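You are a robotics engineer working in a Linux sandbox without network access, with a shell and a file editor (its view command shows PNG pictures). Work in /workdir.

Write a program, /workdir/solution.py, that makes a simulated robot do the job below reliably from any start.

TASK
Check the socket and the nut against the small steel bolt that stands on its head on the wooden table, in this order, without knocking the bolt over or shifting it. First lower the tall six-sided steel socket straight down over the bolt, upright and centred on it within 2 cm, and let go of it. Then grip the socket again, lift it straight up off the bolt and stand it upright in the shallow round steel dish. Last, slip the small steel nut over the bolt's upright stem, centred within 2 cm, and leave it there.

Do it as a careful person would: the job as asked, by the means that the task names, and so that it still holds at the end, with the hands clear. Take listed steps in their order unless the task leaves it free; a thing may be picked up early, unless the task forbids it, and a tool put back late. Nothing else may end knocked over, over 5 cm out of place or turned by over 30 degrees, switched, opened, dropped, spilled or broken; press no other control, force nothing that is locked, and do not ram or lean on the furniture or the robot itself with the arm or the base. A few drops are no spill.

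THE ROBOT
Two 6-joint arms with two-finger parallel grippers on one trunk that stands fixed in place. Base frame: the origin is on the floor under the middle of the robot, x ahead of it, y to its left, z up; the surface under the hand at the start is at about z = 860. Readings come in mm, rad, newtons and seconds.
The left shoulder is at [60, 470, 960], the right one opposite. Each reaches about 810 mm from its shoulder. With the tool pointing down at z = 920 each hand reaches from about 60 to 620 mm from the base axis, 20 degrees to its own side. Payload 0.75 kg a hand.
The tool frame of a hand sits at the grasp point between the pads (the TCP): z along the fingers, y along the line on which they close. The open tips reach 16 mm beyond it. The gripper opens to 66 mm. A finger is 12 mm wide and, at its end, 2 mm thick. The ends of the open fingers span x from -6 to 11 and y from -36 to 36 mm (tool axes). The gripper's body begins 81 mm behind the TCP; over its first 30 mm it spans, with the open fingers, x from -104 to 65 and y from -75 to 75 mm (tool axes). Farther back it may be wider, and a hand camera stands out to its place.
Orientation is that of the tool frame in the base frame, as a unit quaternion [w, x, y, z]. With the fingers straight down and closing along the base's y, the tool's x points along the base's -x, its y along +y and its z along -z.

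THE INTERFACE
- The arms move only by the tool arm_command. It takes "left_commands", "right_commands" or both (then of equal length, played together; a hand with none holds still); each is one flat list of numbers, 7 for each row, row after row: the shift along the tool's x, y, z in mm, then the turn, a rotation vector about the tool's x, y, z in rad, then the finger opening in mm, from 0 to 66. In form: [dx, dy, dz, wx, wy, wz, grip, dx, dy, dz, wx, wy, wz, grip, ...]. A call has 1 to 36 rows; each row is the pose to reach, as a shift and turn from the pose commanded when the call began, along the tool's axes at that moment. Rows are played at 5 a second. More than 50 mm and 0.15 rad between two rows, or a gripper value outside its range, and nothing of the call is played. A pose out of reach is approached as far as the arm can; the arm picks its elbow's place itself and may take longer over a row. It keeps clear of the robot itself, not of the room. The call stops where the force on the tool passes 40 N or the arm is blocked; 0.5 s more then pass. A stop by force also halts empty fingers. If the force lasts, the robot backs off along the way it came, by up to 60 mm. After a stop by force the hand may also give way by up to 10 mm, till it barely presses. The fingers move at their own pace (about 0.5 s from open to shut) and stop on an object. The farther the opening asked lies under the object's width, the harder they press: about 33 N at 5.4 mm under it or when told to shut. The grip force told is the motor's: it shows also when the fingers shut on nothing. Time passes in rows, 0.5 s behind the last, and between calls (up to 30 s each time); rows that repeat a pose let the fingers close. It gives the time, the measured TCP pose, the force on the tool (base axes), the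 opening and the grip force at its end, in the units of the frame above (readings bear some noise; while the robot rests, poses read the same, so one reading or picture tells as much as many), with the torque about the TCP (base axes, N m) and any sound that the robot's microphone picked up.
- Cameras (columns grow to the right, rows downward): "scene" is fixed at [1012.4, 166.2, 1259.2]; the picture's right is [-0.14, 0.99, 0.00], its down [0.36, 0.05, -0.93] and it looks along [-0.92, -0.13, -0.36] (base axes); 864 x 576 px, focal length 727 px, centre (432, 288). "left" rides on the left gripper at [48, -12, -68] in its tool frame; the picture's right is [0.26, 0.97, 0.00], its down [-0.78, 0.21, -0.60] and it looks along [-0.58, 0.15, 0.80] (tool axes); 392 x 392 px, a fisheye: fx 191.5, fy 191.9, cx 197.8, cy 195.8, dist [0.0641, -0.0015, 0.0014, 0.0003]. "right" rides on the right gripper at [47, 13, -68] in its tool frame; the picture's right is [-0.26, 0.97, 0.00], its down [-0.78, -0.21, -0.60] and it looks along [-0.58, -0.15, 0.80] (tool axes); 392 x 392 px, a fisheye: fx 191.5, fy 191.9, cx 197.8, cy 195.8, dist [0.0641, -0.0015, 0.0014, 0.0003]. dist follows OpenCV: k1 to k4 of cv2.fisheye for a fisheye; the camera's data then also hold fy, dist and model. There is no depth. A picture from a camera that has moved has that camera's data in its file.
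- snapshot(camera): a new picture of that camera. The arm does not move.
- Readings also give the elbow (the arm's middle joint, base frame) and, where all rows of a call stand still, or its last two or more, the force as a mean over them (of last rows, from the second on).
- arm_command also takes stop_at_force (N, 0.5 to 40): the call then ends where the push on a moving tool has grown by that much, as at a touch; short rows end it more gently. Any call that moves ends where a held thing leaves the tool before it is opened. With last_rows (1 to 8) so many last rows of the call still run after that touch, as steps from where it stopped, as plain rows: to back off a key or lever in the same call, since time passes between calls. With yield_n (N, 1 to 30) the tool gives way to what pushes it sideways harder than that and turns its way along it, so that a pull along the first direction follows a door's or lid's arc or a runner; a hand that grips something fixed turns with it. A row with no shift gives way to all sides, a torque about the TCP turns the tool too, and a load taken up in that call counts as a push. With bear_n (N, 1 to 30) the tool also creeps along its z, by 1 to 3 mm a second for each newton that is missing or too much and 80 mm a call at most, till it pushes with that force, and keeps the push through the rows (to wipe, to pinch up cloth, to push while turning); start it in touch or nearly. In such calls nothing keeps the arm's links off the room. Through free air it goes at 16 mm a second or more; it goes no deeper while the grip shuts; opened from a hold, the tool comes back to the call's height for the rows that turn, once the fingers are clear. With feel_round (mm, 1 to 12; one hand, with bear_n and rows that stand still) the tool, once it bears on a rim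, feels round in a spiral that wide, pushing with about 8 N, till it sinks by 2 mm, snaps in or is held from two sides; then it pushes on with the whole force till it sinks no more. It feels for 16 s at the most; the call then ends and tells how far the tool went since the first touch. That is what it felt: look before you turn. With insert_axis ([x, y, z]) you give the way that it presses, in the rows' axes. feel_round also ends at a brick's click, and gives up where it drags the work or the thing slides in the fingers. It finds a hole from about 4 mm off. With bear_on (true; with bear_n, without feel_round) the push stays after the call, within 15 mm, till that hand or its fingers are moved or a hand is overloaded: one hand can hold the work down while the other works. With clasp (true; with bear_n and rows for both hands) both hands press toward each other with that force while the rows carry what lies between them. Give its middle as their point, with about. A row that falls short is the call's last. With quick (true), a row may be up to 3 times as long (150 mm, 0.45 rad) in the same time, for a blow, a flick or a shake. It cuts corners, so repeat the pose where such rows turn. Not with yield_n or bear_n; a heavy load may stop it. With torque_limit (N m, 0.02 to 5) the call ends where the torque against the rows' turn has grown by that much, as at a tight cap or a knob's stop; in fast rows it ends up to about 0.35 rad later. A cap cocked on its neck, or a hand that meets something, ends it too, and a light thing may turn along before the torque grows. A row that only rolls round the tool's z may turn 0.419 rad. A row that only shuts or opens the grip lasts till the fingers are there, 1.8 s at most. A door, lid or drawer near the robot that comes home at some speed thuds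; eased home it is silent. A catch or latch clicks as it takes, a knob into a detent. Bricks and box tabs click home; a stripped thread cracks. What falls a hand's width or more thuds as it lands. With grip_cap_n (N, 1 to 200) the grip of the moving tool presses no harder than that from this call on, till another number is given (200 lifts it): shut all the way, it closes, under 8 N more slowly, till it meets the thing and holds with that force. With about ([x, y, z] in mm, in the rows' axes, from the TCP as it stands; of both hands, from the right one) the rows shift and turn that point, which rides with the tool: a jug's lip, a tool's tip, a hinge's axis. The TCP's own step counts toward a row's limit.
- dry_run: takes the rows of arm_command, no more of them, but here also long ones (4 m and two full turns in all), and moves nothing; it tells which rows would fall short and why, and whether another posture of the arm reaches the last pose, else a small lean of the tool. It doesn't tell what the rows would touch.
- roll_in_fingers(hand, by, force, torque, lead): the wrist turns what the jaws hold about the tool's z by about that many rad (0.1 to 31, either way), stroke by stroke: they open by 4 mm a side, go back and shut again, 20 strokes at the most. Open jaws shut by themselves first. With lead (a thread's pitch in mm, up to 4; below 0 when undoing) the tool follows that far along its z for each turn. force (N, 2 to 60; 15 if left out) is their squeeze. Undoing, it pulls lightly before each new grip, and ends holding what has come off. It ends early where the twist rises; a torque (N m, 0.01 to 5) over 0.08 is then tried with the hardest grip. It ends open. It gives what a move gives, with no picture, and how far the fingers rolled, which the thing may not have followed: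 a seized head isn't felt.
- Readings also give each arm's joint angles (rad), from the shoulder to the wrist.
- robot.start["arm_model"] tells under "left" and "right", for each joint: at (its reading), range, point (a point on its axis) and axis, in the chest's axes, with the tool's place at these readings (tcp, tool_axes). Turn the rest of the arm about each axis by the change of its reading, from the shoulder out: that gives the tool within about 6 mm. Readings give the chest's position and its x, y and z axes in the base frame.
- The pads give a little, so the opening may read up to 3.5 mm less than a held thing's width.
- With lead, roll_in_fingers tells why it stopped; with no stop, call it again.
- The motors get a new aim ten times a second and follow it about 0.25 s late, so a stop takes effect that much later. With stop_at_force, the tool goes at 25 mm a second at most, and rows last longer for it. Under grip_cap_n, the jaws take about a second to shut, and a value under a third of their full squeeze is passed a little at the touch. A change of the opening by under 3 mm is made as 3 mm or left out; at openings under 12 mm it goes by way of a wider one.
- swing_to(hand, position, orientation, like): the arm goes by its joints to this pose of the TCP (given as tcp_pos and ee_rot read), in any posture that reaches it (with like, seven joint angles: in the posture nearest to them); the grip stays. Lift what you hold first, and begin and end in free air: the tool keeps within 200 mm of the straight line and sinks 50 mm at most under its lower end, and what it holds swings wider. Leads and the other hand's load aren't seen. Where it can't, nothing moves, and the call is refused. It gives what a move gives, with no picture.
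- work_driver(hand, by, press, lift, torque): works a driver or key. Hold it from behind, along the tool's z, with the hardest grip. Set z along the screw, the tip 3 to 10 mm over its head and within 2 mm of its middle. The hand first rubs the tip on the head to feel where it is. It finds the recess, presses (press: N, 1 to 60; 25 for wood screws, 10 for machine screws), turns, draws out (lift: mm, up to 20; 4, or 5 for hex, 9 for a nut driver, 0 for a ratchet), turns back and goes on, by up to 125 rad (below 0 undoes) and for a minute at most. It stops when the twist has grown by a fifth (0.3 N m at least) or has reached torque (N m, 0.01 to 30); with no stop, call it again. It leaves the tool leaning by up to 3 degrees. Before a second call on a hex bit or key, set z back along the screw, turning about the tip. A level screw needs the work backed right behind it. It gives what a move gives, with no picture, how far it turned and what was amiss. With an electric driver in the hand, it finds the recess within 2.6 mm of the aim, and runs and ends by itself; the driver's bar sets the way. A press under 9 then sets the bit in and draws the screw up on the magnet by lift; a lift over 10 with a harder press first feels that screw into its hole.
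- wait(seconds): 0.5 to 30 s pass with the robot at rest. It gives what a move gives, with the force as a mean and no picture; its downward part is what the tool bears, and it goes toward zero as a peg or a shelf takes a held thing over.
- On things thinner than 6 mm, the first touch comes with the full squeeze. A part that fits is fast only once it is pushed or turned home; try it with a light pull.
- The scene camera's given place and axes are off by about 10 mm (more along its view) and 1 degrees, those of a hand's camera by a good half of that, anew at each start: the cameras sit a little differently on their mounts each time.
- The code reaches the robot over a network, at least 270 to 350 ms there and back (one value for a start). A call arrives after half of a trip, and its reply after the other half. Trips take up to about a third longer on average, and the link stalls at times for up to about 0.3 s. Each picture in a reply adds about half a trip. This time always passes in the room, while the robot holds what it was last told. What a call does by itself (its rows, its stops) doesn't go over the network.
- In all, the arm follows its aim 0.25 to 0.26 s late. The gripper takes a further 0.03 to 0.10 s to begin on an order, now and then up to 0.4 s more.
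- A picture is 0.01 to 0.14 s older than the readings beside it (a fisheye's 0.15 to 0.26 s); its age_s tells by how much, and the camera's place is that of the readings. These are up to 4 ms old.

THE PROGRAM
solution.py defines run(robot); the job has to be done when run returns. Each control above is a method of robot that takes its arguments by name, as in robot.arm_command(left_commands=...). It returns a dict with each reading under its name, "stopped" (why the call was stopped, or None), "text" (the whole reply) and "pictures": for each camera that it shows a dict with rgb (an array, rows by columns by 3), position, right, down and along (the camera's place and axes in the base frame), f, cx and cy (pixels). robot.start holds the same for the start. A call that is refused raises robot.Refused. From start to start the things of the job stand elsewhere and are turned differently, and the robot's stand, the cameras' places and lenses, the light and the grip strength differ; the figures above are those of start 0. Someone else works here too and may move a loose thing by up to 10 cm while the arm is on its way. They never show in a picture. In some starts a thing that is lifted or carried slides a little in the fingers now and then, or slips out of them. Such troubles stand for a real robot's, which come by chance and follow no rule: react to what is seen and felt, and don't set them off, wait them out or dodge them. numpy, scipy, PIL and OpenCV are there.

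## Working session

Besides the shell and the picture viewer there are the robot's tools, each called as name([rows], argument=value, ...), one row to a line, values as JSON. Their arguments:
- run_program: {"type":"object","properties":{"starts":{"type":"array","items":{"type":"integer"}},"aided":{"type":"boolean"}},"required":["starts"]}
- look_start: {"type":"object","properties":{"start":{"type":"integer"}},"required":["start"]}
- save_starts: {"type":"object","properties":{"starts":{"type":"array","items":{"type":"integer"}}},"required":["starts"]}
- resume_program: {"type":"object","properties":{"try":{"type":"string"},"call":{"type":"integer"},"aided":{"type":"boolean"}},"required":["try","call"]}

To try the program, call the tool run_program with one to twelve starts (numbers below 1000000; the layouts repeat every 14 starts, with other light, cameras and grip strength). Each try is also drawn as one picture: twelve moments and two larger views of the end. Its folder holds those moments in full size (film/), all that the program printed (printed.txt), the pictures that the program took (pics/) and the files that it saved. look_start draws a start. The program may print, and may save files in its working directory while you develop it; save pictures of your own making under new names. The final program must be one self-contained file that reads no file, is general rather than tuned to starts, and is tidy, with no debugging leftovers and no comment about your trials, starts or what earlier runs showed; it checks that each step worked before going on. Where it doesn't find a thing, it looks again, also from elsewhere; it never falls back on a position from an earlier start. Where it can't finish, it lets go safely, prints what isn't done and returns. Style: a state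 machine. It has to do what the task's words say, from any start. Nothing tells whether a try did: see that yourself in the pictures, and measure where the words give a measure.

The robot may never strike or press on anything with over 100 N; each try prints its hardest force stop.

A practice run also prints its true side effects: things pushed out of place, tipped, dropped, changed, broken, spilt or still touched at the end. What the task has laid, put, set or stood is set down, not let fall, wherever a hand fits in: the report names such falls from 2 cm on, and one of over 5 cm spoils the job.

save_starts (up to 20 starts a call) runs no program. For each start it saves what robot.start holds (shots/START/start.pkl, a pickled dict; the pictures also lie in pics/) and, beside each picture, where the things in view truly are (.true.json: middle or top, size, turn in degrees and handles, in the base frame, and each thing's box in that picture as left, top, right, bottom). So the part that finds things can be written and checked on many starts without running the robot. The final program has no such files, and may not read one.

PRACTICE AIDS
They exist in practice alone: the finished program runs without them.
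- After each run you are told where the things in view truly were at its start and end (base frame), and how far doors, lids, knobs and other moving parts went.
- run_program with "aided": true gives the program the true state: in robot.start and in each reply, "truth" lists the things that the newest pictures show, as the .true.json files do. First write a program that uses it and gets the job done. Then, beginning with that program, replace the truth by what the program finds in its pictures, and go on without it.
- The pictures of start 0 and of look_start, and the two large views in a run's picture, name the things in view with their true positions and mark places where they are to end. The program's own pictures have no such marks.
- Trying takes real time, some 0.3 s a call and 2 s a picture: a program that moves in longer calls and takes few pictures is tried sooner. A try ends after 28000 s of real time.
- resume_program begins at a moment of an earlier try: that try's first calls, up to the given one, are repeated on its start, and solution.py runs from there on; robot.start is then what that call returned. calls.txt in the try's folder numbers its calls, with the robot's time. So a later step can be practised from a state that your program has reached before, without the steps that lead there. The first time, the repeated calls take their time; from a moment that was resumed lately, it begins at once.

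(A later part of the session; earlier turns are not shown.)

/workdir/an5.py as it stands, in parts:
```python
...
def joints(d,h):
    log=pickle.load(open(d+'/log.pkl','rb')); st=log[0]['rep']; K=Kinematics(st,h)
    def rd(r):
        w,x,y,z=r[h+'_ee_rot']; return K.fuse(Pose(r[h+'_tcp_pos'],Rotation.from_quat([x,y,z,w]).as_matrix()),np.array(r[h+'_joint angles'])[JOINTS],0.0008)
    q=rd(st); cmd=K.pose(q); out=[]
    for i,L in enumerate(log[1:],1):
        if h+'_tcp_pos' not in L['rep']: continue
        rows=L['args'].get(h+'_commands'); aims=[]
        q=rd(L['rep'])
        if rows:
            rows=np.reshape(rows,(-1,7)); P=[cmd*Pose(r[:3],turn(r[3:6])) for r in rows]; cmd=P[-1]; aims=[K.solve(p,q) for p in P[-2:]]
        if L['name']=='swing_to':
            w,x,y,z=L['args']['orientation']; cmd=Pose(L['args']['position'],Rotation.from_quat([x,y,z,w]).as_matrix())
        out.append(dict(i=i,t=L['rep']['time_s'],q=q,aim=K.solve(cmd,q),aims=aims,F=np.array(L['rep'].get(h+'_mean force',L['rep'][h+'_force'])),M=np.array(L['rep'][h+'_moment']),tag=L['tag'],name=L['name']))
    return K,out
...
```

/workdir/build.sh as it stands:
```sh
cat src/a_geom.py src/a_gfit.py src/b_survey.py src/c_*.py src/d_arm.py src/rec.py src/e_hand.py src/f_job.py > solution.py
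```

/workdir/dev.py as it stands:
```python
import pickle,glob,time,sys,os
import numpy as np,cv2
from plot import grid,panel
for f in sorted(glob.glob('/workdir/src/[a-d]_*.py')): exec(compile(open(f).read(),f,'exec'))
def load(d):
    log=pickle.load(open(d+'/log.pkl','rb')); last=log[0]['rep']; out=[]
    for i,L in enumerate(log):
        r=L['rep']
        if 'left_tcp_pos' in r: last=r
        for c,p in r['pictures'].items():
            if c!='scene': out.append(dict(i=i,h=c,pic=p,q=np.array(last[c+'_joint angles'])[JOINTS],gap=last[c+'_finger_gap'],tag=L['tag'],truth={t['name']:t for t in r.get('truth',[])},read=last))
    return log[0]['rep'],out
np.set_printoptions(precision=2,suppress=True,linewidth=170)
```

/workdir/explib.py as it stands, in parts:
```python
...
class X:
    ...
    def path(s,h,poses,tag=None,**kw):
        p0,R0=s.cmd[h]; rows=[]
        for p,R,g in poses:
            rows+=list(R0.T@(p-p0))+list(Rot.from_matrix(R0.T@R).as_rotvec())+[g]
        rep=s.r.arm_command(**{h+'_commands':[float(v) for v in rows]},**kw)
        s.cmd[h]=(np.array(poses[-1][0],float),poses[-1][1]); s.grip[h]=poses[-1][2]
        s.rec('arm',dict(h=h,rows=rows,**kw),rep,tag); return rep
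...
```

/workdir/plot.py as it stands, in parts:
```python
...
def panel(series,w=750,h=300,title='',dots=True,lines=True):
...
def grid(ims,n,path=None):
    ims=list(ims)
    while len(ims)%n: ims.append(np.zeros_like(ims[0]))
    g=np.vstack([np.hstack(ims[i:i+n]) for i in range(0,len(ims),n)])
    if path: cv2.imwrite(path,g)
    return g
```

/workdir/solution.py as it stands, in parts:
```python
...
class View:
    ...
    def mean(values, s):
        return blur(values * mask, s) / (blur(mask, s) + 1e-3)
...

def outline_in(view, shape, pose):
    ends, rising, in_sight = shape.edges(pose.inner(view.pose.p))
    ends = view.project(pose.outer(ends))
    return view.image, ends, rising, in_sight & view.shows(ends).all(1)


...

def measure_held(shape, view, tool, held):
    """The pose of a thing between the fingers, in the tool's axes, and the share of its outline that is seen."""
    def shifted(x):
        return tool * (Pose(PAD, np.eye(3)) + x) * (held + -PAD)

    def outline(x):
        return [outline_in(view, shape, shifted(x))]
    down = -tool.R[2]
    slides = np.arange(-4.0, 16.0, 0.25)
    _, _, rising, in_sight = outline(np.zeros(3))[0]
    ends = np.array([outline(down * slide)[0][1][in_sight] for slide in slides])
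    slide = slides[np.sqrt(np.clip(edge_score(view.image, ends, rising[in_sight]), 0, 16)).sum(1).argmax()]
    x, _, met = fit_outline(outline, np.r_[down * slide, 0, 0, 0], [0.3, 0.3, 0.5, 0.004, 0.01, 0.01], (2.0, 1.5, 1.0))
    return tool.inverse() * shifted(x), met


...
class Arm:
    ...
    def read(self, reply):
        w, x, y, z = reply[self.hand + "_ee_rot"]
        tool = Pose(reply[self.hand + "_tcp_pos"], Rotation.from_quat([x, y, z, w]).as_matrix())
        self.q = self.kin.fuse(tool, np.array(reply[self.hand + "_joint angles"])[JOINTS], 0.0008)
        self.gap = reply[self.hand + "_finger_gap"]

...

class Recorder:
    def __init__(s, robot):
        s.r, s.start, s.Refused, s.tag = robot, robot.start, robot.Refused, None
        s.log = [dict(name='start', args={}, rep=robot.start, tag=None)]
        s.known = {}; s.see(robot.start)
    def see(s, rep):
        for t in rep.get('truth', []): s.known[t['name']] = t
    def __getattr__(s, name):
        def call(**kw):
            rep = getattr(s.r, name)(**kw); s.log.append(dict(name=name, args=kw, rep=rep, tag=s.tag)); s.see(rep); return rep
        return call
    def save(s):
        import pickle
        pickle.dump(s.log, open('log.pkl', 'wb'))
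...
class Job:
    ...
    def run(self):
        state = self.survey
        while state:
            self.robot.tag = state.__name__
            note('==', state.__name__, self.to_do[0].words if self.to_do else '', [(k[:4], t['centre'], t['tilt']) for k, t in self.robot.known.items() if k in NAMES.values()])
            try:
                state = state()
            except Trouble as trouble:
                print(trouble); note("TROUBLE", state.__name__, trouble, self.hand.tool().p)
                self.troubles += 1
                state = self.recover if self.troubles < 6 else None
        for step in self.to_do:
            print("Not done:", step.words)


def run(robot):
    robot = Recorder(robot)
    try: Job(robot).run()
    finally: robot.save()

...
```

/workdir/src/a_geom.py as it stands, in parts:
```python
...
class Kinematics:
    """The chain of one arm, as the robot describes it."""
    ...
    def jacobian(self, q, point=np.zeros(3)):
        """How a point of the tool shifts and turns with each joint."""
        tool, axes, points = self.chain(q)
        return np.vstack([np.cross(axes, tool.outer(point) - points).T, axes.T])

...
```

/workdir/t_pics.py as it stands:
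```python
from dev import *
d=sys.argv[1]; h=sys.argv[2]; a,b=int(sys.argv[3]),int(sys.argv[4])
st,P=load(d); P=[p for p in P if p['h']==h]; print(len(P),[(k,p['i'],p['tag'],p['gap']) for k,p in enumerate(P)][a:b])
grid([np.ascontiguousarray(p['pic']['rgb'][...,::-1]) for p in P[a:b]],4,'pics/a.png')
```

```bash
cd /workdir
cut -c1-190 runs/014_start1/notes.txt | awk '/== take slip/{f=1} f' | grep -v "^rise\|^move\|^lower" | head -90
```

```text
== take slip the nut over the bolt [('deep', [475.0, 78.0, 896.0], 0), ('bolt', [345.0, 86.0, 876.0], 0), ('part', [474.0, 79.0, 873.0], 0), ('nut', [300.0, -4.0, 865.0], 0)]
confirm nut 2 [302.15  -8.25 860.  ] [ 2.15 -4.25  0.  ] 0.87
plan nut [0.29 4.72 0.2 ] -0.46
confirm nut 1 [302.11  -8.19 860.  ] [-0.04  0.05  0.  ] 0.91
confirm nut 2 [302.27  -8.1  860.  ] [0.16 0.1  0.  ] 0.89
confirm nut 3 [302.34  -8.05 860.  ] [0.07 0.05 0.  ] 0.78
at grasp [-1.49  0.21  0.57] [ 0.23 -1.57 -0.26]
confirm nut 1 [302.37  -8.22 860.  ] [ 0.03 -0.17  0.  ] 0.6
gripped 17.7 [  1.19   0.42  -0.84 -11.83 -11.55  66.  ]
== bring slip the nut over the bolt [('deep', [475.0, 78.0, 896.0], 0), ('bolt', [345.0, 86.0, 876.0], 0), ('part', [474.0, 79.0, 873.0], 0), ('nut', [300.0, -4.0, 902.0], 1)]
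held nut [-0.05  0.14  0.26  1.   -1.39 -5.99] 0.67
held nut [ 0.08  0.03 -0.05  0.71  4.44 -3.08] 0.53
confirm bolt 2 [347.73  81.24 860.  ] [ 2.73 -4.76  0.  ] 0.79
held nut [-0.05  0.02  0.15  0.7   3.92 -6.53] 0.6
confirm bolt 3 [347.59  81.34 860.  ] [-0.14  0.1   0.  ] 0.83
== set_down slip the nut over the bolt [('deep', [475.0, 78.0, 896.0], 0), ('bolt', [345.0, 86.0, 876.0], 0), ('part', [474.0, 79.0, 873.0], 0), ('nut', [347.0, 85.0, 904.0], 1)]
held nut [ 0.35 -0.1  -0.26  0.44 10.18 -0.68] 0.53
confirm bolt 3 [347.58  81.36 860.  ] [-0.02  0.02  0.  ] 0.85
settle [-1.76 -0.4  -0.12] 7.69
settle [1.21 0.3  0.08] 7.53
settle [ 0.77 -0.4   0.13] 7.68
settle [-1.    0.21 -0.13] 8.09
settle [ 0.05 -1.42  0.19] 7.55
settle [ 0.09 -0.1   0.02] 7.85
drop [-0.08 -0.48  0.21]
drop [ 0.01 -0.55  0.22]
drop [ 0.09 -0.63  0.22]
drop [ 0.21 -0.87  0.22]
drop [ 0.56 -1.27  0.27]
drop [ 0.7  -1.42  0.26]
held nut [-0.05  0.03 -0.29  0.78  4.06 -4.29] 0.6
TROUBLE set_down the nut met the bolt [351.32  76.76 918.99]
== recover slip the nut over the bolt [('deep', [475.0, 78.0, 896.0], 0), ('bolt', [345.0, 85.0, 876.0], 0), ('part', [474.0, 79.0, 873.0], 0), ('nut', [347.0, 83.0, 905.0], 1)]
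== bring slip the nut over the bolt [('deep', [475.0, 78.0, 896.0], 0), ('bolt', [345.0, 85.0, 876.0], 0), ('part', [474.0, 79.0, 873.0], 0), ('nut', [347.0, 83.0, 905.0], 1)]
held nut [ 0.09 -0.1  -0.09  1.06  0.95 -8.41] 0.47
held nut [ 0.08  0.03  0.02  0.86  5.8  -3.98] 0.47
confirm bolt 2 [348.07  80.59 860.  ] [ 3.07 -4.41  0.  ] 0.81
held nut [ 0.13  0.03 -0.18  0.35  4.26 -2.06] 0.47
confirm bolt 3 [348.    80.69 860.  ] [-0.08  0.1   0.  ] 0.81
== set_down slip the nut over the bolt [('deep', [475.0, 78.0, 896.0], 0), ('bolt', [345.0, 85.0, 876.0], 0), ('part', [474.0, 79.0, 873.0], 0), ('nut', [347.0, 82.0, 903.0], 2)]
held nut [-0.05  0.01  0.09  0.03  1.63 -1.92] 0.53
confirm bolt 3 [347.99  80.69 860.  ] [-0.01 -0.    0.  ] 0.81
settle [-1.07  1.94 -0.43] 6.83
settle [ 0.31 -1.63  0.28] 6.73
settle [ 0.12 -0.26  0.05] 6.85
drop [-0.34 -0.45  0.79]
drop [-0.22 -0.58  0.8 ]
drop [-0.12 -0.79  0.76]
drop [ 0.22 -0.92  0.47]
drop [ 0.36 -1.18  0.45]
drop [ 0.57 -1.37  0.48]
held nut [-0.14 -0.02  0.19  0.41  6.82 -2.9 ] 0.6
TROUBLE set_down the nut met the bolt [349.82  76.66 918.66]
== recover slip the nut over the bolt [('deep', [475.0, 78.0, 896.0], 0), ('bolt', [346.0, 84.0, 876.0], 0), ('part', [474.0, 79.0, 873.0], 0), ('nut', [346.0, 84.0, 905.0], 0)]
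== bring slip the nut over the bolt [('deep', [475.0, 78.0, 896.0], 0), ('bolt', [346.0, 84.0, 876.0], 0), ('part', [474.0, 79.0, 873.0], 0), ('nut', [346.0, 84.0, 905.0], 0)]
held nut [ 0.07  0.05  0.01  0.91  5.89 -4.69] 0.53
held nut [ -0.23  -0.28   0.41   0.17  -2.16 -11.64] 0.6
confirm bolt 2 [348.53  79.6  860.  ] [ 2.53 -4.4   0.  ] 0.89
held nut [ 0.01  0.37 -0.    0.49 -0.09  1.41] 0.53
confirm bolt 3 [348.46  79.57 860.  ] [-0.07 -0.03  0.  ] 0.77
== set_down slip the nut over the bolt [('deep', [475.0, 78.0, 896.0], 0), ('bolt', [346.0, 84.0, 876.0], 0), ('part', [474.0, 79.0, 873.0], 0), ('nut', [348.0, 83.0, 905.0], 2)]
held nut [-0.02 -0.44  0.03  0.7  -1.21 -8.97] 0.47
confirm bolt 3 [348.46  79.57 860.  ] [-0.   -0.01  0.  ] 0.77
settle [-1.16  0.78 -0.23] 7.78
settle [ 1.41 -1.55  0.33] 8.38
settle [ 1.15 -0.51  0.18] 8.83
settle [-1.88  1.55 -0.43] 9.32
settle [ 0.28 -0.04  0.03] 8.8
drop [-0.72 -0.11 -0.01]
drop [-0.7  -0.14  0.02]
drop [-0.68 -0.2  -0.  ]
drop [-0.63 -0.36  0.03]
drop [-0.58 -0.44  0.04]
drop [-0.09 -0.7  -0.03]
held nut [-0.07  0.09  0.05  0.11 -1.99 -8.59] 0.8
TROUBLE set_down the nut met the bolt [350.35  74.53 921.34]
== recover slip the nut over the bolt [('deep', [475.0, 78.0, 896.0], 0), ('bolt', [346.0, 84.0, 876.0], 0), ('part', [474.0, 79.0, 873.0], 0), ('nut', [349.0, 81.0, 908.0], 1)]
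== bring slip the nut over the bolt [('deep', [475.0, 78.0, 896.0], 0), ('bolt', [346.0, 84.0, 876.0], 0), ('part', [474.0, 79.0, 873.0], 0), ('nut', [349.0, 81.0, 908.0], 1)]
held nut [ 0.07  0.02 -0.17  0.08  1.5  -6.06] 0.67
held nut [-0.01  0.09  0.15  0.06  0.8  -6.12] 0.6
confirm bolt 2 [348.87  78.98 860.  ] [ 2.87 -5.02  0.  ] 0.73
held nut [-0.08  0.07  0.12 -0.27 -1.88 -1.09] 0.47
confirm bolt 3 [348.76  79.05 860.  ] [-0.12  0.06  0.  ] 0.83
== set_down slip the nut over the bolt [('deep', [475.0, 78.0, 896.0], 0), ('bolt', [346.0, 84.0, 876.0], 0), ('part', [474.0, 79.0, 873.0], 0), ('nut', [348.0, 83.0, 904.0], 2)]
held nut [ 0.16 -0.15 -0.3   0.53  1.56 -6.4 ] 0.69
confirm bolt 3 [348.74  79.06 860.  ] [-0.02  0.01  0.  ] 0.83
settle [-1.05 -0.16 -0.1 ] 7.8
settle [-0.22 -0.35  0.03] 8.34
settle [ 0.02 -0.23  0.04] 8.43
drop [-1.01  1.25 -3.59]
```

```bash
cd /workdir && cut -c1-210 runs/014_start3/notes.txt | awk '/== bring lower/{f=1} f' | grep -v "^rise\|^lower" | head -60
```

```text
== bring lower the socket over the bolt [('deep', [291.0, 87.0, 932.0], 0), ('bolt', [409.0, -2.0, 876.0], 0), ('part', [603.0, 54.0, 873.0], 0), ('nut', [292.0, -113.0, 865.0], 0)]
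move over [292.87  81.99 960.84] [441.17  13.06 965.84] 1009.67
held socket [-0.57 -0.21  2.9   5.8  -8.73 -1.08] 0.91
move over [439.53  12.63 959.56] [384.05 -27.97 968.36] 968.36
held socket [ 0.1  -0.08 -0.02  2.13  2.47  1.55] 0.96
confirm bolt 2 [408.15  -8.41 860.  ] [-0.85 -6.41  0.  ] 0.74
move over [383.41 -26.9  969.24] [410.15 -34.53 966.38] 969.24
held socket [-0.18  0.04  0.08 -0.27 -3.08  1.45] 0.91
confirm bolt 3 [408.12  -8.54 860.  ] [-0.03 -0.13  0.  ] 0.73
== set_down lower the socket over the bolt [('deep', [408.0, -3.0, 923.0], 1), ('bolt', [409.0, -2.0, 876.0], 0), ('part', [603.0, 54.0, 873.0], 0), ('nut', [292.0, -113.0, 865.0], 0)]
held socket [-0.03 -0.06  0.12  1.6   1.4   0.9 ] 0.78
confirm bolt 3 [407.98  -8.53 860.  ] [-0.14  0.01  0.  ] 0.73
settle [ 0.77  0.93 -0.08] 5.12
settle [ 1.25 -1.76  0.54] 4.61
settle [ 0.22 -0.51  0.14] 5.87
drop [ 0.6  -0.84  3.55]
drop [ 0.46 -1.31 -1.1 ]
drop [ 0.12 -0.63 -5.43]
rest -0.44
held socket [ 0.25 -0.05 -0.27  0.24  3.9  -1.78] 0.96
== verify lower the socket over the bolt [('deep', [408.0, -2.0, 892.0], 0), ('bolt', [409.0, -2.0, 876.0], 0), ('part', [603.0, 54.0, 873.0], 0), ('nut', [292.0, -113.0, 865.0], 0)]
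confirm socket 1 [406.62  -8.62 860.  ] [-0.05  0.09  0.  ] 0.86
off target [-1.36 -0.09  0.  ]
== take stand the socket in the dish [('deep', [408.0, -2.0, 892.0], 0), ('bolt', [409.0, -2.0, 876.0], 0), ('part', [603.0, 54.0, 873.0], 0), ('nut', [292.0, -113.0, 865.0], 0)]
move over [409.2  -13.13 975.75] [421.01  14.15 992.  ] 992.0
move over [419.25  13.44 990.38] [380.51 -15.18 992.  ] 992.0
confirm socket 2 [406.57  -8.49 860.  ] [-1.43 -6.49  0.  ] 0.97
plan socket [0.8  5.36 0.8 ] 0.02
move over [380.34 -14.47 993.79] [403.61  -4.59 972.25] 993.79
confirm socket 1 [406.61  -8.45 860.  ] [0.03 0.04 0.  ] 0.83
confirm socket 2 [406.25  -8.68 860.  ] [-0.36 -0.23  0.  ] 0.83
confirm socket 3 [406.15  -8.72 860.  ] [-0.1  -0.04  0.  ] 0.87
at grasp [-0.99 -0.94 -0.62] [-0.6  -0.76  1.14]
confirm socket 1 [406.29  -8.97 860.  ] [ 0.14 -0.25  0.  ] 0.93
gripped 27.1 [ -0.21   1.14   1.47  -8.05 -25.82  17.46]
== bring stand the socket in the dish [('deep', [405.0, -5.0, 921.0], 1), ('bolt', [406.0, -4.0, 876.0], 0), ('part', [603.0, 54.0, 873.0], 0), ('nut', [292.0, -113.0, 865.0], 0)]
move over [401.97  -6.81 959.22] [625.01  81.28 960.27] 960.56
held socket [-2.14 -0.24 -2.79  3.67  0.15 -5.53] 0.44
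look [552.04 110.24 976.56] False
move over [623.91  80.65 958.83] [582.53  25.15 956.78] 958.83
held socket [ 0.17  0.    0.38  0.74 -5.52  1.54] 0.38
confirm dish 2 [663.25  40.68 860.  ] [ -4.75 -10.32   0.  ] 0.66
confirm dish 2 [663.1  40.6 860. ] [-0.14 -0.07  0.  ] 0.64
TROUBLE bring the left hand cannot reach [660.  43. 951.] [581.6   24.28 959.13]
== recover stand the socket in the dish [('deep', [580.0, 35.0, 915.0], 16), ('bolt', [435.0, 1.0, 866.0], 98), ('part', [668.0, 51.0, 873.0], 0), ('nut', [292.0, -113.0, 865.0], 0)]
== bring stand the socket in the dish [('deep', [580.0, 35.0, 915.0], 16), ('bolt', [435.0, 1.0, 866.0], 98), ('part', [668.0, 51.0, 873.0], 0), ('nut', [292.0, -113.0, 865.0], 0)]
TROUBLE bring the left hand cannot reach the dish [581.6   24.28 959.13]
== recover stand the socket in the dish [('deep', [580.0, 35.0, 915.0], 16), ('bolt', [435.0, 1.0, 866.0], 98), ('part', [668.0, 51.0, 873.0], 0), ('nut', [292.0, -113.0, 865.0], 0)]
== bring stand the socket in the dish [('deep', [580.0, 35.0, 915.0], 16), ('bolt', [435.0, 1.0, 866.0], 98), ('part', [668.0, 51.0, 873.0], 0), ('nut', [292.0, -113.0, 865.0], 0)]
TROUBLE bring the left hand cannot reach the dish [581.6   24.28 959.13]
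== recover stand the socket in the dish [('deep', [580.0, 35.0, 915.0], 16), ('bolt', [435.0, 1.0, 866.0], 98), ('part', [668.0, 51.0, 873.0], 0), ('nut', [292.0, -113.0, 865.0], 0)]
== bring stand the socket in the dish [('deep', [580.0, 35.0, 915.0], 16), ('bolt', [435.0, 1.0, 866.0], 98), ('part', [668.0, 51.0, 873.0], 0), ('nut', [292.0, -113.0, 865.0], 0)]
TROUBLE bring the left hand cannot reach the dish [581.6   24.28 959.13]
== recover stand the socket in the dish [('deep', [580.0, 35.0, 915.0], 16), ('bolt', [435.0, 1.0, 866.0], 98), ('part', [668.0, 51.0, 873.0], 0), ('nut', [292.0, -113.0, 865.0], 0)]
== bring stand the socket in the dish [('deep', [580.0, 35.0, 915.0], 16), ('bolt', [435.0, 1.0, 866.0], 98), ('part', [668.0, 51.0, 873.0], 0), ('nut', [292.0, -113.0, 865.0], 0)]
TROUBLE bring the left hand cannot reach the dish [581.6   24.28 959.13]
== recover stand the socket in the dish [('deep', [580.0, 35.0, 915.0], 16), ('bolt', [435.0, 1.0, 866.0], 98), ('part', [668.0, 51.0, 873.0], 0), ('nut', [292.0, -113.0, 865.0], 0)]
== bring stand the socket in the dish [('deep', [580.0, 35.0, 915.0], 16), ('bolt', [435.0, 1.0, 866.0], 98), ('part', [668.0, 51.0, 873.0], 0), ('nut', [292.0, -113.0, 865.0], 0)]
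TROUBLE bring the left hand cannot reach the dish [581.6   24.28 959.13]
```

```bash
cd /workdir && cat > replay.py <<'E'
"""replay(run_dir, hook): runs the run's own copy of the program (or solution.py) against the logged replies"""
import pickle,os,sys,numpy as np,cv2
from plot import grid
class End(BaseException): pass
class Replay:
    class Refused(Exception): pass
    def __init__(s,d): s.log=pickle.load(open(d+'/log.pkl','rb')); s.start=s.log[0]['rep']; s.k=0
    def __getattr__(s,name):
        def call(**kw):
            s.k+=1
            if s.k>=len(s.log) or s.log[s.k]['name']!=name: raise End
            return s.log[s.k]['rep']
        return call
def program(path):
    G={'__name__':'x'}; cwd=os.getcwd(); src=open(path).read(); os.chdir('/tmp'); exec(compile(src,path,'exec'),G); os.chdir(cwd); return G
def replay(d,G):
    r=Replay(d); job=G['Job'](G['Recorder'](r)); G['R']=r
    try: job.run()
    except End: pass
    return job
def draw(parts,size=220):
    out=[]; H=size/2
    for im,e,_,ok in parts:
        c=e.mean((0,1)); r=max(20,abs(e-c).max()*1.4); k=H/r; A=np.array([[k,0,H-k*c[0]],[0,k,H-k*c[1]]])
        o=cv2.warpAffine(im[...,::-1].copy(),A,(size,size),flags=cv2.INTER_CUBIC); o=np.clip(255*(np.maximum(o,0)/np.percentile(o,99))**0.7,0,255).astype(np.uint8)
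        for p,g in zip(e,ok):
            if g: cv2.line(o,*[tuple(np.round((A@np.r_[q,1])*16).astype(int)) for q in p],(0,255,0),1,cv2.LINE_AA,4)
        out.append(o)
    return out
np.set_printoptions(precision=2,suppress=True,linewidth=170)
E
ls runs/014_start1; cat > t_x.py <<'E'
from replay import *
ims=[]
for d,sel in (('runs/014_start1',lambda sh,n:sh.name=='nut' and n<5),('runs/014_start3',lambda sh,n:True)):
    G=program('solution.py'); mh=G['measure_held']; N=[0]
    def hook(shape,view,tool,held):
        h,met=mh(shape,view,tool,held)
        if sel(shape,N[0]): ims.extend(draw([G['outline_in'](view,shape,tool*h)],300)); N[0]+=1
        return h,met
    G['measure_held']=hook; replay(d,G)
grid(ims[:5]+ims[-5:],5,'pics/a.png')
E
time python3 t_x.py >/dev/null
```

```text
calls.txt
film
film.png
log.pkl
notes.txt
pics
printed.txt
solution.py
real	0m45.683s
user	0m46.273s
sys	0m0.639s
```

View /workdir/pics/a.png

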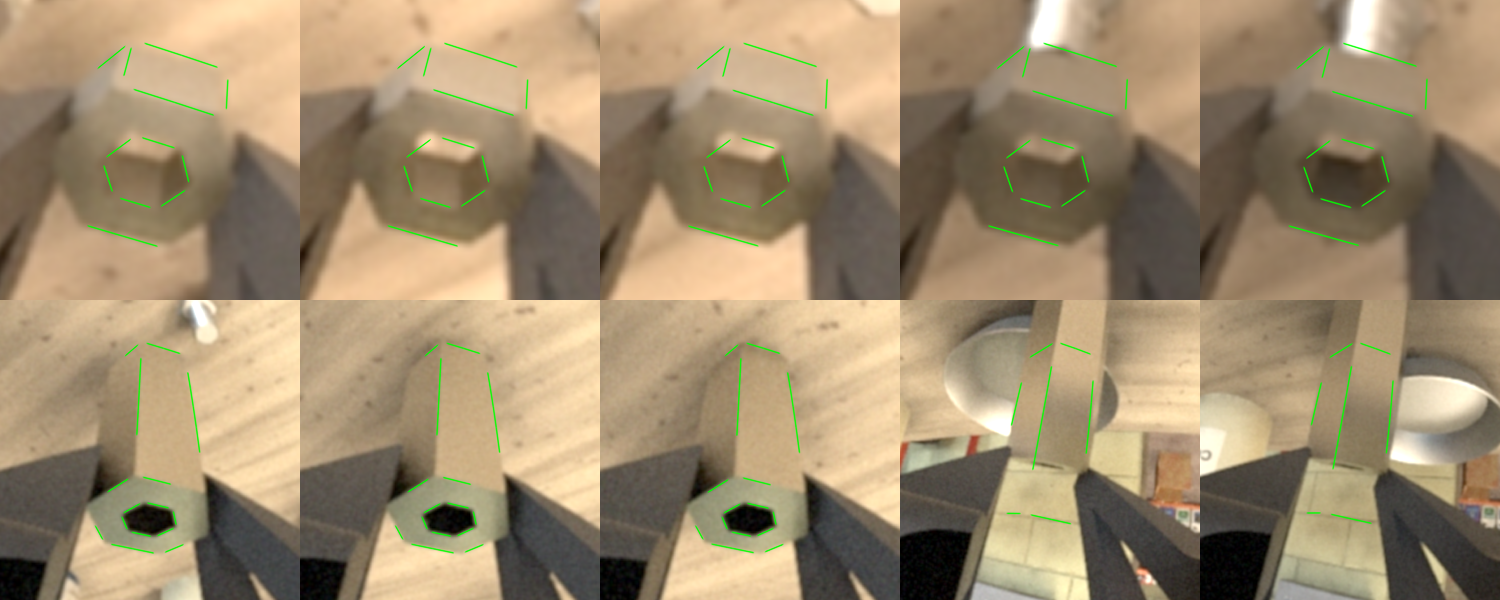

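```bash
cd /workdir && cat > t_log.py <<'E'
import pickle,sys,numpy as np
np.set_printoptions(precision=1,suppress=True,linewidth=200)
L=pickle.load(open(sys.argv[1]+'/log.pkl','rb')); h=sys.argv[2]
for i,l in enumerate(L):
    if int(sys.argv[3])<=i<int(sys.argv[4]) and 'time_s' in l['rep']:
        r=l['rep']; T={t['name'][:4]:t for t in r.get('truth',[])}
        print(i,l['tag'],r['time_s'],len(l['args'].get(h+'_commands',[]))//7,r[h+'_tcp_pos'],r[h+'_finger_gap'],'F',r[h+'_force'],*[(k,[int(v) for v in T[k]['centre']],T[k]['tilt']) for k in sys.argv[5:] if k in T])
E
python3 t_log.py runs/014_start3 left 40 46 deep; python3 t_log.py runs/014_start3 left 84 98 deep bolt; grep -n "^rise\|^lower\|==" runs/014_start1/notes.txt | cut -c1-150 | sed -n '3,45p'
```

```text
40 take 85.1 3 [292.3, 92.7, 921.3] 50.2 F [-8.4, 10.3, -0.4] ('deep', [292, 88, 892], 0)
42 take 88.4 6 [293.7, 92.2, 921.2] 27.1 F [-8.5, 9.4, 0.0] ('deep', [292, 88, 892], 0)
44 take 90.8 3 [293.5, 91.5, 923.3] 27.1 F [10.3, -12.5, -3.8] ('deep', [292, 87, 894], 0)
45 take 92.3 3 [291.3, 92.1, 927.0] 27.1 F [3.2, -3.8, -8.5] ('deep', [289, 87, 898], 0)
84 take 169.1 3 [403.6, -0.8, 928.2] 50.2 F [-1.4, 4.9, 2.4] ('deep', [408, -2, 892], 0) ('bolt', [409, -2, 876], 0)
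85 take 170.6 3 [400.3, -2.6, 922.9] 50.2 F [-3.9, 7.0, 1.8] ('deep', [408, -2, 892], 0) ('bolt', [409, -2, 876], 0)
86 take 172.0 3 [401.9, -1.6, 919.4] 50.2 F [-7.3, 7.3, 2.6] ('deep', [408, -2, 892], 0) ('bolt', [409, -2, 876], 0)
87 take 173.5 3 [402.3, -1.5, 918.9] 50.2 F [-6.1, 5.4, 2.7] ('deep', [408, -2, 892], 0) ('bolt', [409, -2, 876], 0)
88 take 174.9 3 [403.4, -1.1, 918.3] 50.2 F [-6.0, 5.0, 3.6] ('deep', [408, -2, 892], 0) ('bolt', [409, -2, 876], 0)
90 take 178.9 6 [404.1, -0.7, 918.3] 27.1 F [-1.8, 4.2, 3.2] ('deep', [408, -2, 892], 0) ('bolt', [409, -2, 876], 0)
92 take 181.4 3 [403.0, -0.9, 918.3] 27.1 F [6.6, -10.5, -6.2] ('deep', [406, -2, 892], 1) ('bolt', [408, -2, 876], 0)
93 take 182.8 3 [403.2, -1.3, 927.7] 26.7 F [5.7, -7.9, -5.1] ('deep', [407, -4, 892], 1) ('bolt', [407, -3, 876], 0)
94 take 184.3 3 [403.2, -1.2, 928.2] 26.7 F [5.5, -6.9, -9.0] ('deep', [407, -4, 893], 1) ('bolt', [407, -3, 876], 0)
95 take 187.4 11 [402.8, -1.8, 957.0] 26.7 F [2.5, -5.9, -1.7] ('deep', [405, -5, 921], 1) ('bolt', [406, -4, 876], 0)
96 bring 193.7 27 [623.7, 87.5, 955.4] 26.7 F [-9.9, 6.6, -5.0] ('deep', [619, 92, 916], 17) ('bolt', [435, 1, 866], 98)
13:lower [0.44 1.14 6.64] 4.0
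14:lower [0.14 0.13 2.87] 4.0
15:lower [-0.01 -0.04  1.95] 2.01
16:lower [ 0.59 -0.08  0.27] 1.36
21:rise [-1.19  1.09 -0.15]
22:rise [1.46 1.28 6.66]
23:rise [-0.08 -0.27 12.36]
24:rise [-0.5  -0.24 38.72]
25:== bring lower the socket over the bolt [('deep', [291.0, 157.0, 931.0], 0), ('bolt', [343.0, 87.0, 876.0], 0), ('part', [474.0, 79.0, 873.0], 0), 
34:== set_down lower the socket over the bolt [('deep', [344.0, 85.0, 930.0], 0), ('bolt', [343.0, 87.0, 876.0], 0), ('part', [474.0, 79.0, 873.0], 0)
39:lower [0.52 0.25 0.13] 1.84
42:rise [0.45 0.3  4.22]
43:rise [-0.6  -0.12  5.36]
44:rise [-0.08 -0.15 12.37]
45:rise [ 0.01  0.58 48.19]
46:== verify lower the socket over the bolt [('deep', [345.0, 86.0, 892.0], 0), ('bolt', [343.0, 87.0, 876.0], 0), ('part', [474.0, 79.0, 873.0], 0), 
49:== take stand the socket in the dish [('deep', [345.0, 86.0, 892.0], 0), ('bolt', [343.0, 87.0, 876.0], 0), ('part', [474.0, 79.0, 873.0], 0), ('nu
57:lower [-1.14  0.1   5.84] 4.0
58:lower [-0.13  0.15  2.1 ] 4.0
59:lower [ 0.37 -0.32  1.82] 1.47
60:lower [ 0.3  -0.1  -0.27] 1.28
65:rise [-1.83  1.73 -0.01]
66:rise [ 0.56 -0.2   6.66]
67:rise [ 0.36  0.32 10.23]
68:rise [-0.31 -0.33 39.27]
69:== bring stand the socket in the dish [('deep', [346.0, 85.0, 931.0], 0), ('bolt', [345.0, 86.0, 876.0], 0), ('part', [474.0, 79.0, 873.0], 0), ('n
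76:== set_down stand the socket in the dish [('deep', [473.0, 78.0, 921.0], 0), ('bolt', [345.0, 86.0, 876.0], 0), ('part', [474.0, 79.0, 873.0], 0), 
79:lower [ 1.13 -0.61  9.15] 3.0
80:lower [ 0.37 -1.13  8.94] 3.0
81:lower [-2.15  1.77  3.25] 3.0
82:lower [1.06 0.93 0.89] 2.27
83:lower [ 1.22 -0.06  1.12] 1.2
84:lower [ 1.23 -0.47  0.81] 1.2
85:lower [ 1.01 -0.24  0.79] 1.2
88:rise [-0.64  0.8   0.03]
89:rise [ 0.03 -0.42  6.01]
90:rise [-0.03 -0.25 12.95]
91:rise [ 0.49 -0.89 54.45]
92:== verify stand the socket in the dish [('deep', [475.0, 78.0, 896.0], 0), ('bolt', [345.0, 86.0, 876.0], 0), ('part', [474.0, 79.0, 873.0], 0), ('
95:== take slip the nut over the bolt [('deep', [475.0, 78.0, 896.0], 0), ('bolt', [345.0, 86.0, 876.0], 0), ('part', [474.0, 79.0, 873.0], 0), ('nut'
103:lower [-1.94  1.45  5.55] 4.0
104:lower [ 1.06 -0.6   2.99] 3.88
105:lower [-0.96 -0.7   1.01] 2.09
```

```bash
cd /workdir && cat > t_nudge.py <<'E'
from replay import *
out=[]
for d in sys.argv[1:]:
    G=program(d+'/solution.py'); A=G['Arm']; fo=A.follow
    G['Survey'].slide_into_place=G['Survey'].slide_into_place
    def hook(s,path,rest=True):
        q0=s.q.copy(); a0=s.aim.copy(); f0=s.friction.copy(); fo(s,path,rest)
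        r=G['R'].log[G['R'].k]['rep']
        out.append(dict(run=d,k=G['R'].k,hand=s.hand,n=len(path),rest=rest,q0=q0,want=path[-1],last=(path[-2] if len(path)>1 else q0),q=s.q.copy(),a0=a0,aim=s.aim.copy(),f=f0,F=r.get(s.hand+'_mean force'),M=r[s.hand+'_moment'],load=bool(s.load),t=r['time_s']))
    A.follow=hook; replay(d,G)
pickle.dump(out,open('/tmp/nudges.pkl','wb'))
E
python3 t_nudge.py runs/014_start1 runs/014_start3 >/dev/null; cat > t_n2.py <<'E'
import pickle,numpy as np,sys
O=pickle.load(open('/tmp/nudges.pkl','rb'))
f=lambda v:' '.join('%5.1f'%x for x in v*1000)
for o in O:
    if o['run'].endswith(sys.argv[1]) and int(sys.argv[2])<=o['k']<int(sys.argv[3]):
        print('%3d n%-2d'%(o['k'],o['n']),'want',f((o['want']-o['q0'])[[0,1,4]]) if o['n']==1 else ' '*17,'| err',f(o['q']-o['want']),'| lag',f(o['f'][[1,2,4],0]),'play',f(o['f'][[0,1,2,4],1]))
E
python3 t_n2.py start1 34 112
```

```text
 35 n1  want  -0.6   9.6   5.6 | err  -0.6   0.8   0.6  -4.4   2.2   1.8 | lag  -4.4  -1.1   1.7 play   3.7  15.3   7.1   3.7
 36 n1  want   2.5  10.7  -5.5 | err   0.1  -0.3  -0.5  -1.3   0.9  -0.9 | lag  -5.0  -1.1   0.5 play   3.6  15.3   7.1   2.8
 37 n1  want   0.4   5.2  -1.3 | err   0.8  -3.2   0.6  -1.8  -0.3  -0.1 | lag  -4.8  -1.1   0.0 play   3.6  15.3   7.1   3.0
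 38 n1  want  -0.1   3.5  -0.7 | err  -0.5   1.0   0.1  -1.6  -2.3  -2.5 | lag  -3.0  -1.1   0.2 play   3.4  15.3   7.1   3.0
 42 n1  want   0.0  -7.8   1.9 | err   2.0   6.6   1.6  -2.3   3.5   2.4 | lag  -3.5  -1.1   1.4 play   3.4  15.3   7.1   2.9
 43 n1  want  -1.0 -18.0  -3.1 | err  -4.6   0.9   0.1  -0.5   0.1  -5.5 | lag  -6.8  -1.1  -0.5 play   3.4  18.5   7.1   2.1
 44 n1  want   5.0 -13.8   2.3 | err   2.0  -0.9   0.3  -3.4  -1.1   0.4 | lag  -7.4  -1.1  -0.6 play   2.8  18.6   7.1   2.1
 45 n7  want                   | err   2.6   0.7   0.9  -2.5  -0.7  -3.6 | lag  -6.8  -1.1   0.2 play   2.5  18.6   7.1   2.2
 46 n8  want                   | err   1.2   1.7   3.5  -0.5   2.0   1.8 | lag  -6.8  -1.9   1.0 play   2.5  18.6   7.2   2.2
 47 n10 want                   | err   0.5   7.5  -4.4   3.2   2.8  -3.4 | lag  -6.8  -5.4  -1.0 play   2.5  18.6   7.2   2.2
 48 n8  want                   | err   1.0  -0.1  -5.7  -3.6   2.3   3.8 | lag -14.3  -1.0  -3.8 play   2.5  18.6   7.2   2.2
 50 n8  want                   | err   2.3  -2.6  -0.2  -6.7   2.2   8.5 | lag -14.2   4.6  -6.1 play   2.5  18.6   7.3   2.2
 52 n3  want                   | err  -2.1  -3.1   8.0   2.9  -5.1  -5.8 | lag -14.2   4.9  -8.4 play   2.5  18.6   7.2   2.2
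 54 n5  want                   | err   0.5   3.9  -3.8   0.3  -1.3  -1.6 | lag -11.0  -3.0  -3.3 play   2.5  18.6   7.2   2.2
 55 n8  want                   | err   0.1  -1.4  -5.5  -1.1   5.0  -0.1 | lag -14.9   0.5  -2.0 play   2.5  18.6   7.4   2.2
 57 n1  want   0.0  23.5   0.0 | err   0.9  -1.6   3.0   0.8  -2.3   0.9 | lag -14.9   5.9  -6.9 play   2.5  18.6   7.5   2.2
 58 n1  want  -0.4   4.1  -5.1 | err  -1.1   1.8  -0.6  -0.1  -0.3  -1.1 | lag -13.3   5.9  -6.9 play   2.5  18.7   7.5   2.2
 61 n1  want   0.0  -6.3   1.6 | err   0.1  -2.7   0.4  -3.1  -0.0   0.5 | lag -14.5   5.9  -6.7 play   2.5  18.6   7.5   2.2
 62 n1  want   1.1  -5.8   1.5 | err   1.2   2.7   1.2  -0.1  -1.1   3.0 | lag -12.9   5.9  -6.6 play   2.5  18.1   7.5   2.2
 63 n1  want  -1.1 -13.9   1.9 | err  -1.3  -0.3  -0.7   4.2   0.5  -4.6 | lag -14.3   5.9  -6.0 play   2.3  18.3   7.5   2.3
 64 n10 want                   | err  -0.3  -1.0   7.8  -1.1  -7.7   2.0 | lag -14.1   5.9  -6.4 play   2.2  18.3   7.5   2.3
 66 n2  want                   | err   1.8  -1.8  -2.0   0.9   3.6   1.3 | lag -14.1  -1.5   1.2 play   2.2  18.3   7.8   2.3
 67 n2  want                   | err   0.9  -2.6   1.5   0.5  -2.1  -3.1 | lag -12.3   0.5  -2.3 play   2.2  18.3   7.8   2.3
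 69 n3  want                   | err  -1.0   3.5  -3.5  -1.8   2.3   1.6 | lag  -9.8  -0.9  -0.3 play   2.2  18.3   7.7   2.3
 71 n3  want                   | err  -0.1   0.7  -2.7   1.7   0.7  -0.6 | lag -13.3   2.4  -2.6 play   2.2  18.3   7.5   2.3
 72 n2  want                   | err  -0.1  -6.6   6.7  -2.6  -1.4   1.9 | lag -13.9   5.1  -3.3 play   2.2  18.3   7.6   2.3
 74 n8  want                   | err   0.9   2.3  -0.5   2.2   1.1   2.1 | lag  -7.6  -1.4  -1.9 play   2.2  18.4   7.6   2.3
 76 n1  want  -1.1   7.9   2.7 | err   2.0   0.8   2.5  -0.7  -0.4   0.6 | lag  -9.8  -1.0  -3.0 play   2.2  18.4   7.6   2.3
 77 n1  want  -1.8   8.9  -5.7 | err  -0.1  -0.2  -1.0   0.5   2.5  -0.9 | lag -10.4  -1.0  -2.8 play   2.2  18.4   7.6   2.3
 78 n1  want  -0.0   3.2  -1.8 | err  -0.1  -2.3   0.1  -0.4  -1.9   0.0 | lag -10.3  -1.0  -4.3 play   2.2  18.4   7.6   2.4
 79 n1  want   0.2   2.4   1.7 | err   0.1   1.7   0.4  -1.3  -2.3   2.9 | lag  -9.0  -1.0  -3.2 play   2.2  18.4   7.6   2.4
 83 n1  want  -0.0  -6.4   1.6 | err   1.4   3.8   2.4  -1.6   7.5   3.2 | lag  -9.9  -1.0  -2.0 play   2.2  18.4   7.6   2.6
 84 n1  want  -0.9 -13.6  -8.6 | err  -0.4   1.4  -0.5  -0.8  -2.2   2.8 | lag -12.2  -1.0  -6.6 play   2.2  18.9   7.6   2.4
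 85 n1  want   0.7 -11.6   5.0 | err  -1.0   4.1  -0.7   0.0   0.4  -1.3 | lag -13.2  -1.0  -5.0 play   2.2  18.9   7.6   2.3
 86 n8  want                   | err   0.0  -1.0   1.7   2.4  -2.7  -2.9 | lag -15.8  -1.0  -5.2 play   2.3  19.0   7.6   2.2
 87 n16 want                   | err  -0.5   5.1 -11.8   6.3   7.2  -4.2 | lag -15.8  -2.6  -2.5 play   2.3  19.0   7.7   2.2
 89 n7  want                   | err  -4.9   5.7   2.4  10.8  -1.1  -6.4 | lag -20.9   9.2  -9.7 play   2.3  19.0   7.7   2.2
 91 n7  want                   | err   4.2   5.3   4.8  -4.9  -4.7   9.5 | lag -20.9   6.8  -8.6 play   2.4  19.0   7.7   2.2
 92 n5  want                   | err  -0.6  -2.6  -5.6   0.5   7.7  -1.9 | lag -20.9   2.5  -4.0 play   2.4  19.0   7.2   2.2
 94 n1  want   0.1   5.3  -0.9 | err   1.6  -0.7   2.2  -5.2  -7.3   2.0 | lag -20.9   7.9 -11.5 play   2.4  19.0   7.2   2.2
 95 n1  want   0.6   4.9   3.2 | err   1.8  -4.8   0.4  -2.1  -2.9   2.4 | lag -20.2   7.9  -6.4 play   2.4  19.0   7.2   2.2
 96 n1  want  -1.0   5.0   2.4 | err   0.6   3.9  -0.1  -0.8   9.7   2.3 | lag -17.2   7.9  -4.8 play   2.3  19.0   7.2   2.4
 97 n1  want  -0.4   5.1 -12.9 | err  -2.1   0.6  -0.7  -0.6   0.0  -2.1 | lag -19.9   7.9 -11.5 play   2.3  19.0   7.2   2.2
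 98 n1  want   2.4   2.1  -0.3 | err  -1.4  -2.3   0.2   0.1  -3.0   0.5 | lag -20.4   7.9 -11.5 play   2.3  19.0   7.2   2.2
 99 n1  want   1.4   1.8   3.0 | err  -0.8  -1.3   0.2  -0.3  -4.6  -0.1 | lag -19.0   7.9  -9.8 play   2.4  19.0   7.2   2.2
100 n1  want   0.9   1.7   4.1 | err  -0.6  -1.5  -0.6  -0.6  -2.2  -0.3 | lag -18.3   7.9  -7.4 play   2.4  19.0   7.2   2.4
103 n1  want   0.0  -5.3   1.3 | err   0.4   4.7   0.2  -1.8   3.6   0.4 | lag -18.3   7.9  -7.4 play   2.4  19.0   7.2   2.4
104 n1  want   0.2 -11.9  -2.1 | err   0.5   2.3  -0.6  -0.2  -1.5  -0.1 | lag -20.9   7.9  -9.4 play   2.4  19.6   7.2   2.4
105 n1  want  -0.5 -10.8   3.8 | err   1.0  -1.7   0.1  -2.1  -0.8   1.4 | lag -22.3   7.9  -8.5 play   2.4  19.7   7.2   2.3
106 n10 want                   | err   0.5  -2.0 -10.2   0.1   5.4  -0.6 | lag -21.1   7.9  -7.9 play   2.5  19.6   7.2   2.3
108 n9  want                   | err   0.9  -7.5  21.3  -6.2 -13.3  -0.7 | lag -21.1  17.9 -13.3 play   2.5  19.6   7.1   2.3
109 n1  want  -0.9  12.2 -25.0 | err   0.4  -6.7 -10.0   1.4   9.6   3.9 | lag -21.1  -3.3  -0.0 play   2.5  19.6   7.0   2.3
111 n3  want                   | err   2.3  -1.9   5.7  -8.0  -4.7   1.2 | lag -14.5   4.5  -7.4 play   2.5  19.6   7.0   2.6
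```

```bash
cd /workdir && cat > t_n3.py <<'E'
from dev import *
O=pickle.load(open('/tmp/nudges.pkl','rb'))
ims=[]
for run in ('runs/014_start1','runs/014_start3'):
    L=pickle.load(open(run+'/log.pkl','rb')); kin=Kinematics(L[0]['rep'],'left'); R=[]
    for o in O:
        if o['run']!=run or o['hand']!='left' or o['k']<25: continue
        r=L[o['k']]['rep']; F=np.array(r.get('left_mean force') or r['left_force']); J=kin.jacobian(o['q']); J[:3]/=1000
        tau=J.T@np.r_[F,r['left_moment']]
        U,S,Vt=np.linalg.svd(kin.jacobian(o['aim'])*np.array([1e-3]*3+[1]*3)[:,None]); w=Vt[-1]*np.sign(Vt[-1][2])
        R.append(dict(o,tau=tau,w=w,S=S,mean='left_mean force' in r))
    tau=np.array([o['tau'] for o in R]); d=np.array([o['aim']-o['q'] for o in R])*1000; rest=np.array([o['rest'] for o in R])
    print(run,len(R),sum(o['mean'] for o in R),'weak',R[20]['w'],R[20]['S'])
    for j in range(6):
        ims.append(panel([(d[rest,j],tau[rest,j]),(d[~rest,j],tau[~rest,j])],w=260,h=330,title='j%d'%j,lines=False))
grid(ims,6,'pics/a.png')
E
python3 t_n3.py
```

```text
runs/014_start1 150 89 weak [ 0.   -0.39  0.8  -0.01 -0.45  0.02] [1.82 1.51 0.95 0.33 0.28 0.15]
runs/014_start3 52 23 weak [ 0.   -0.4   0.81 -0.   -0.42  0.02] [1.85 1.47 1.07 0.4  0.34 0.07]
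```

View /workdir/pics/a.png

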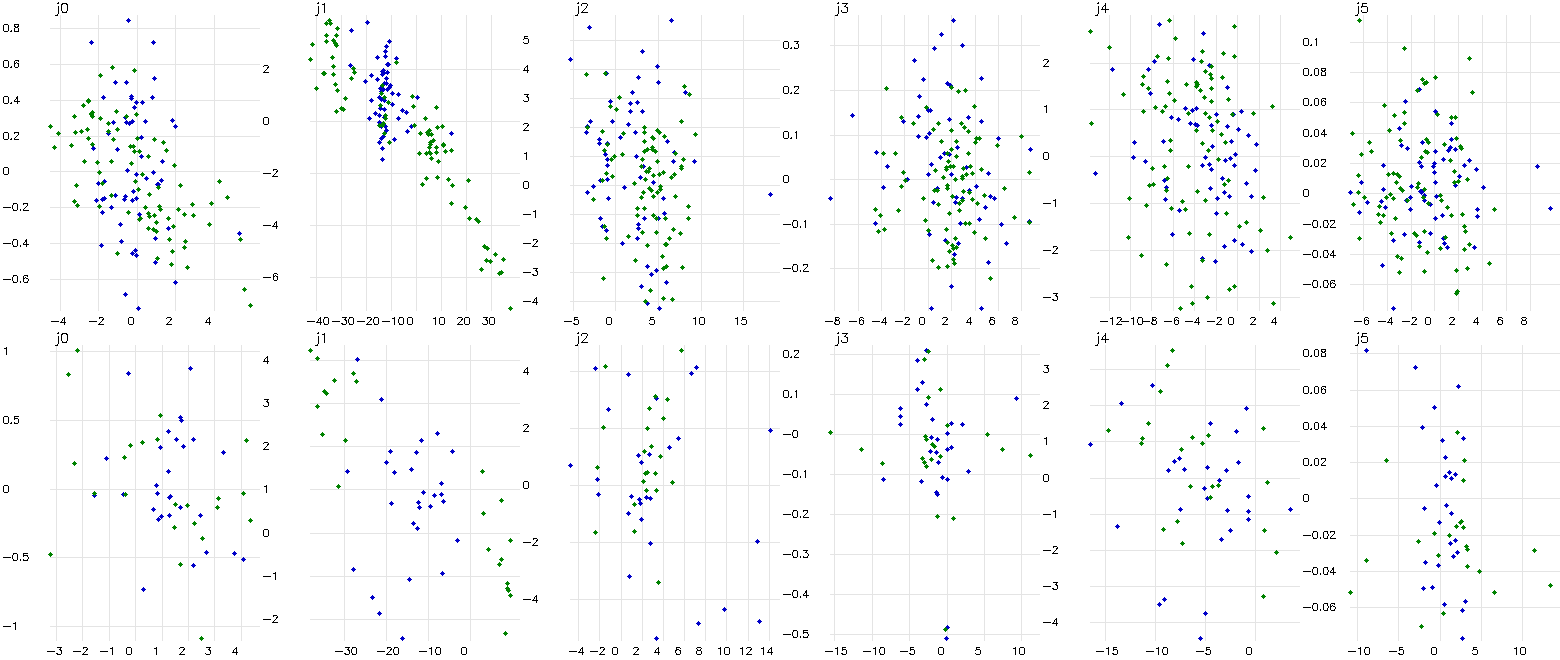

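```bash
cd /workdir && cat > t_n3.py <<'E'
from dev import *
O=pickle.load(open('/tmp/nudges.pkl','rb'))
run='runs/014_start1'
L=pickle.load(open(run+'/log.pkl','rb')); kin=Kinematics(L[0]['rep'],'left'); R=[]
for o in O:
    if o['run']!=run or o['hand']!='left' or o['k']<25: continue
    r=L[o['k']]['rep']; F=np.array(r.get('left_mean force') or r['left_force']); J=kin.jacobian(o['q']); J[:3]/=1000
    R.append(dict(o,tau=-J[:3].T@F))
tau=np.array([o['tau'] for o in R]); d=np.array([o['aim']-o['q'] for o in R])*1000; rest=np.array([o['rest'] for o in R]); k=np.array([o['k'] for o in R])
st=np.array([o['aim']-o['a0'] for o in R])*1000
ims=[panel([(d[rest,j],tau[rest,j]),(d[~rest,j],tau[~rest,j])],w=390,h=330,title='tau j%d vs aim-q'%j,lines=False) for j in (0,1,2)]
res=tau[:,2]/0.45-d[:,2]
ims+=[panel([(st[~rest,1],res[~rest])],w=390,h=330,title='elbow resid vs shoulder aim step',lines=False)]
top=grid(ims,4); cv2.imwrite('pics/a.png',np.vstack([top,panel([(k[rest],res[rest]),(k[~rest],res[~rest])],w=1560,h=330,title='elbow resid vs call',lines=False)]))
E
python3 t_n3.py
```

```text
(no output)
```

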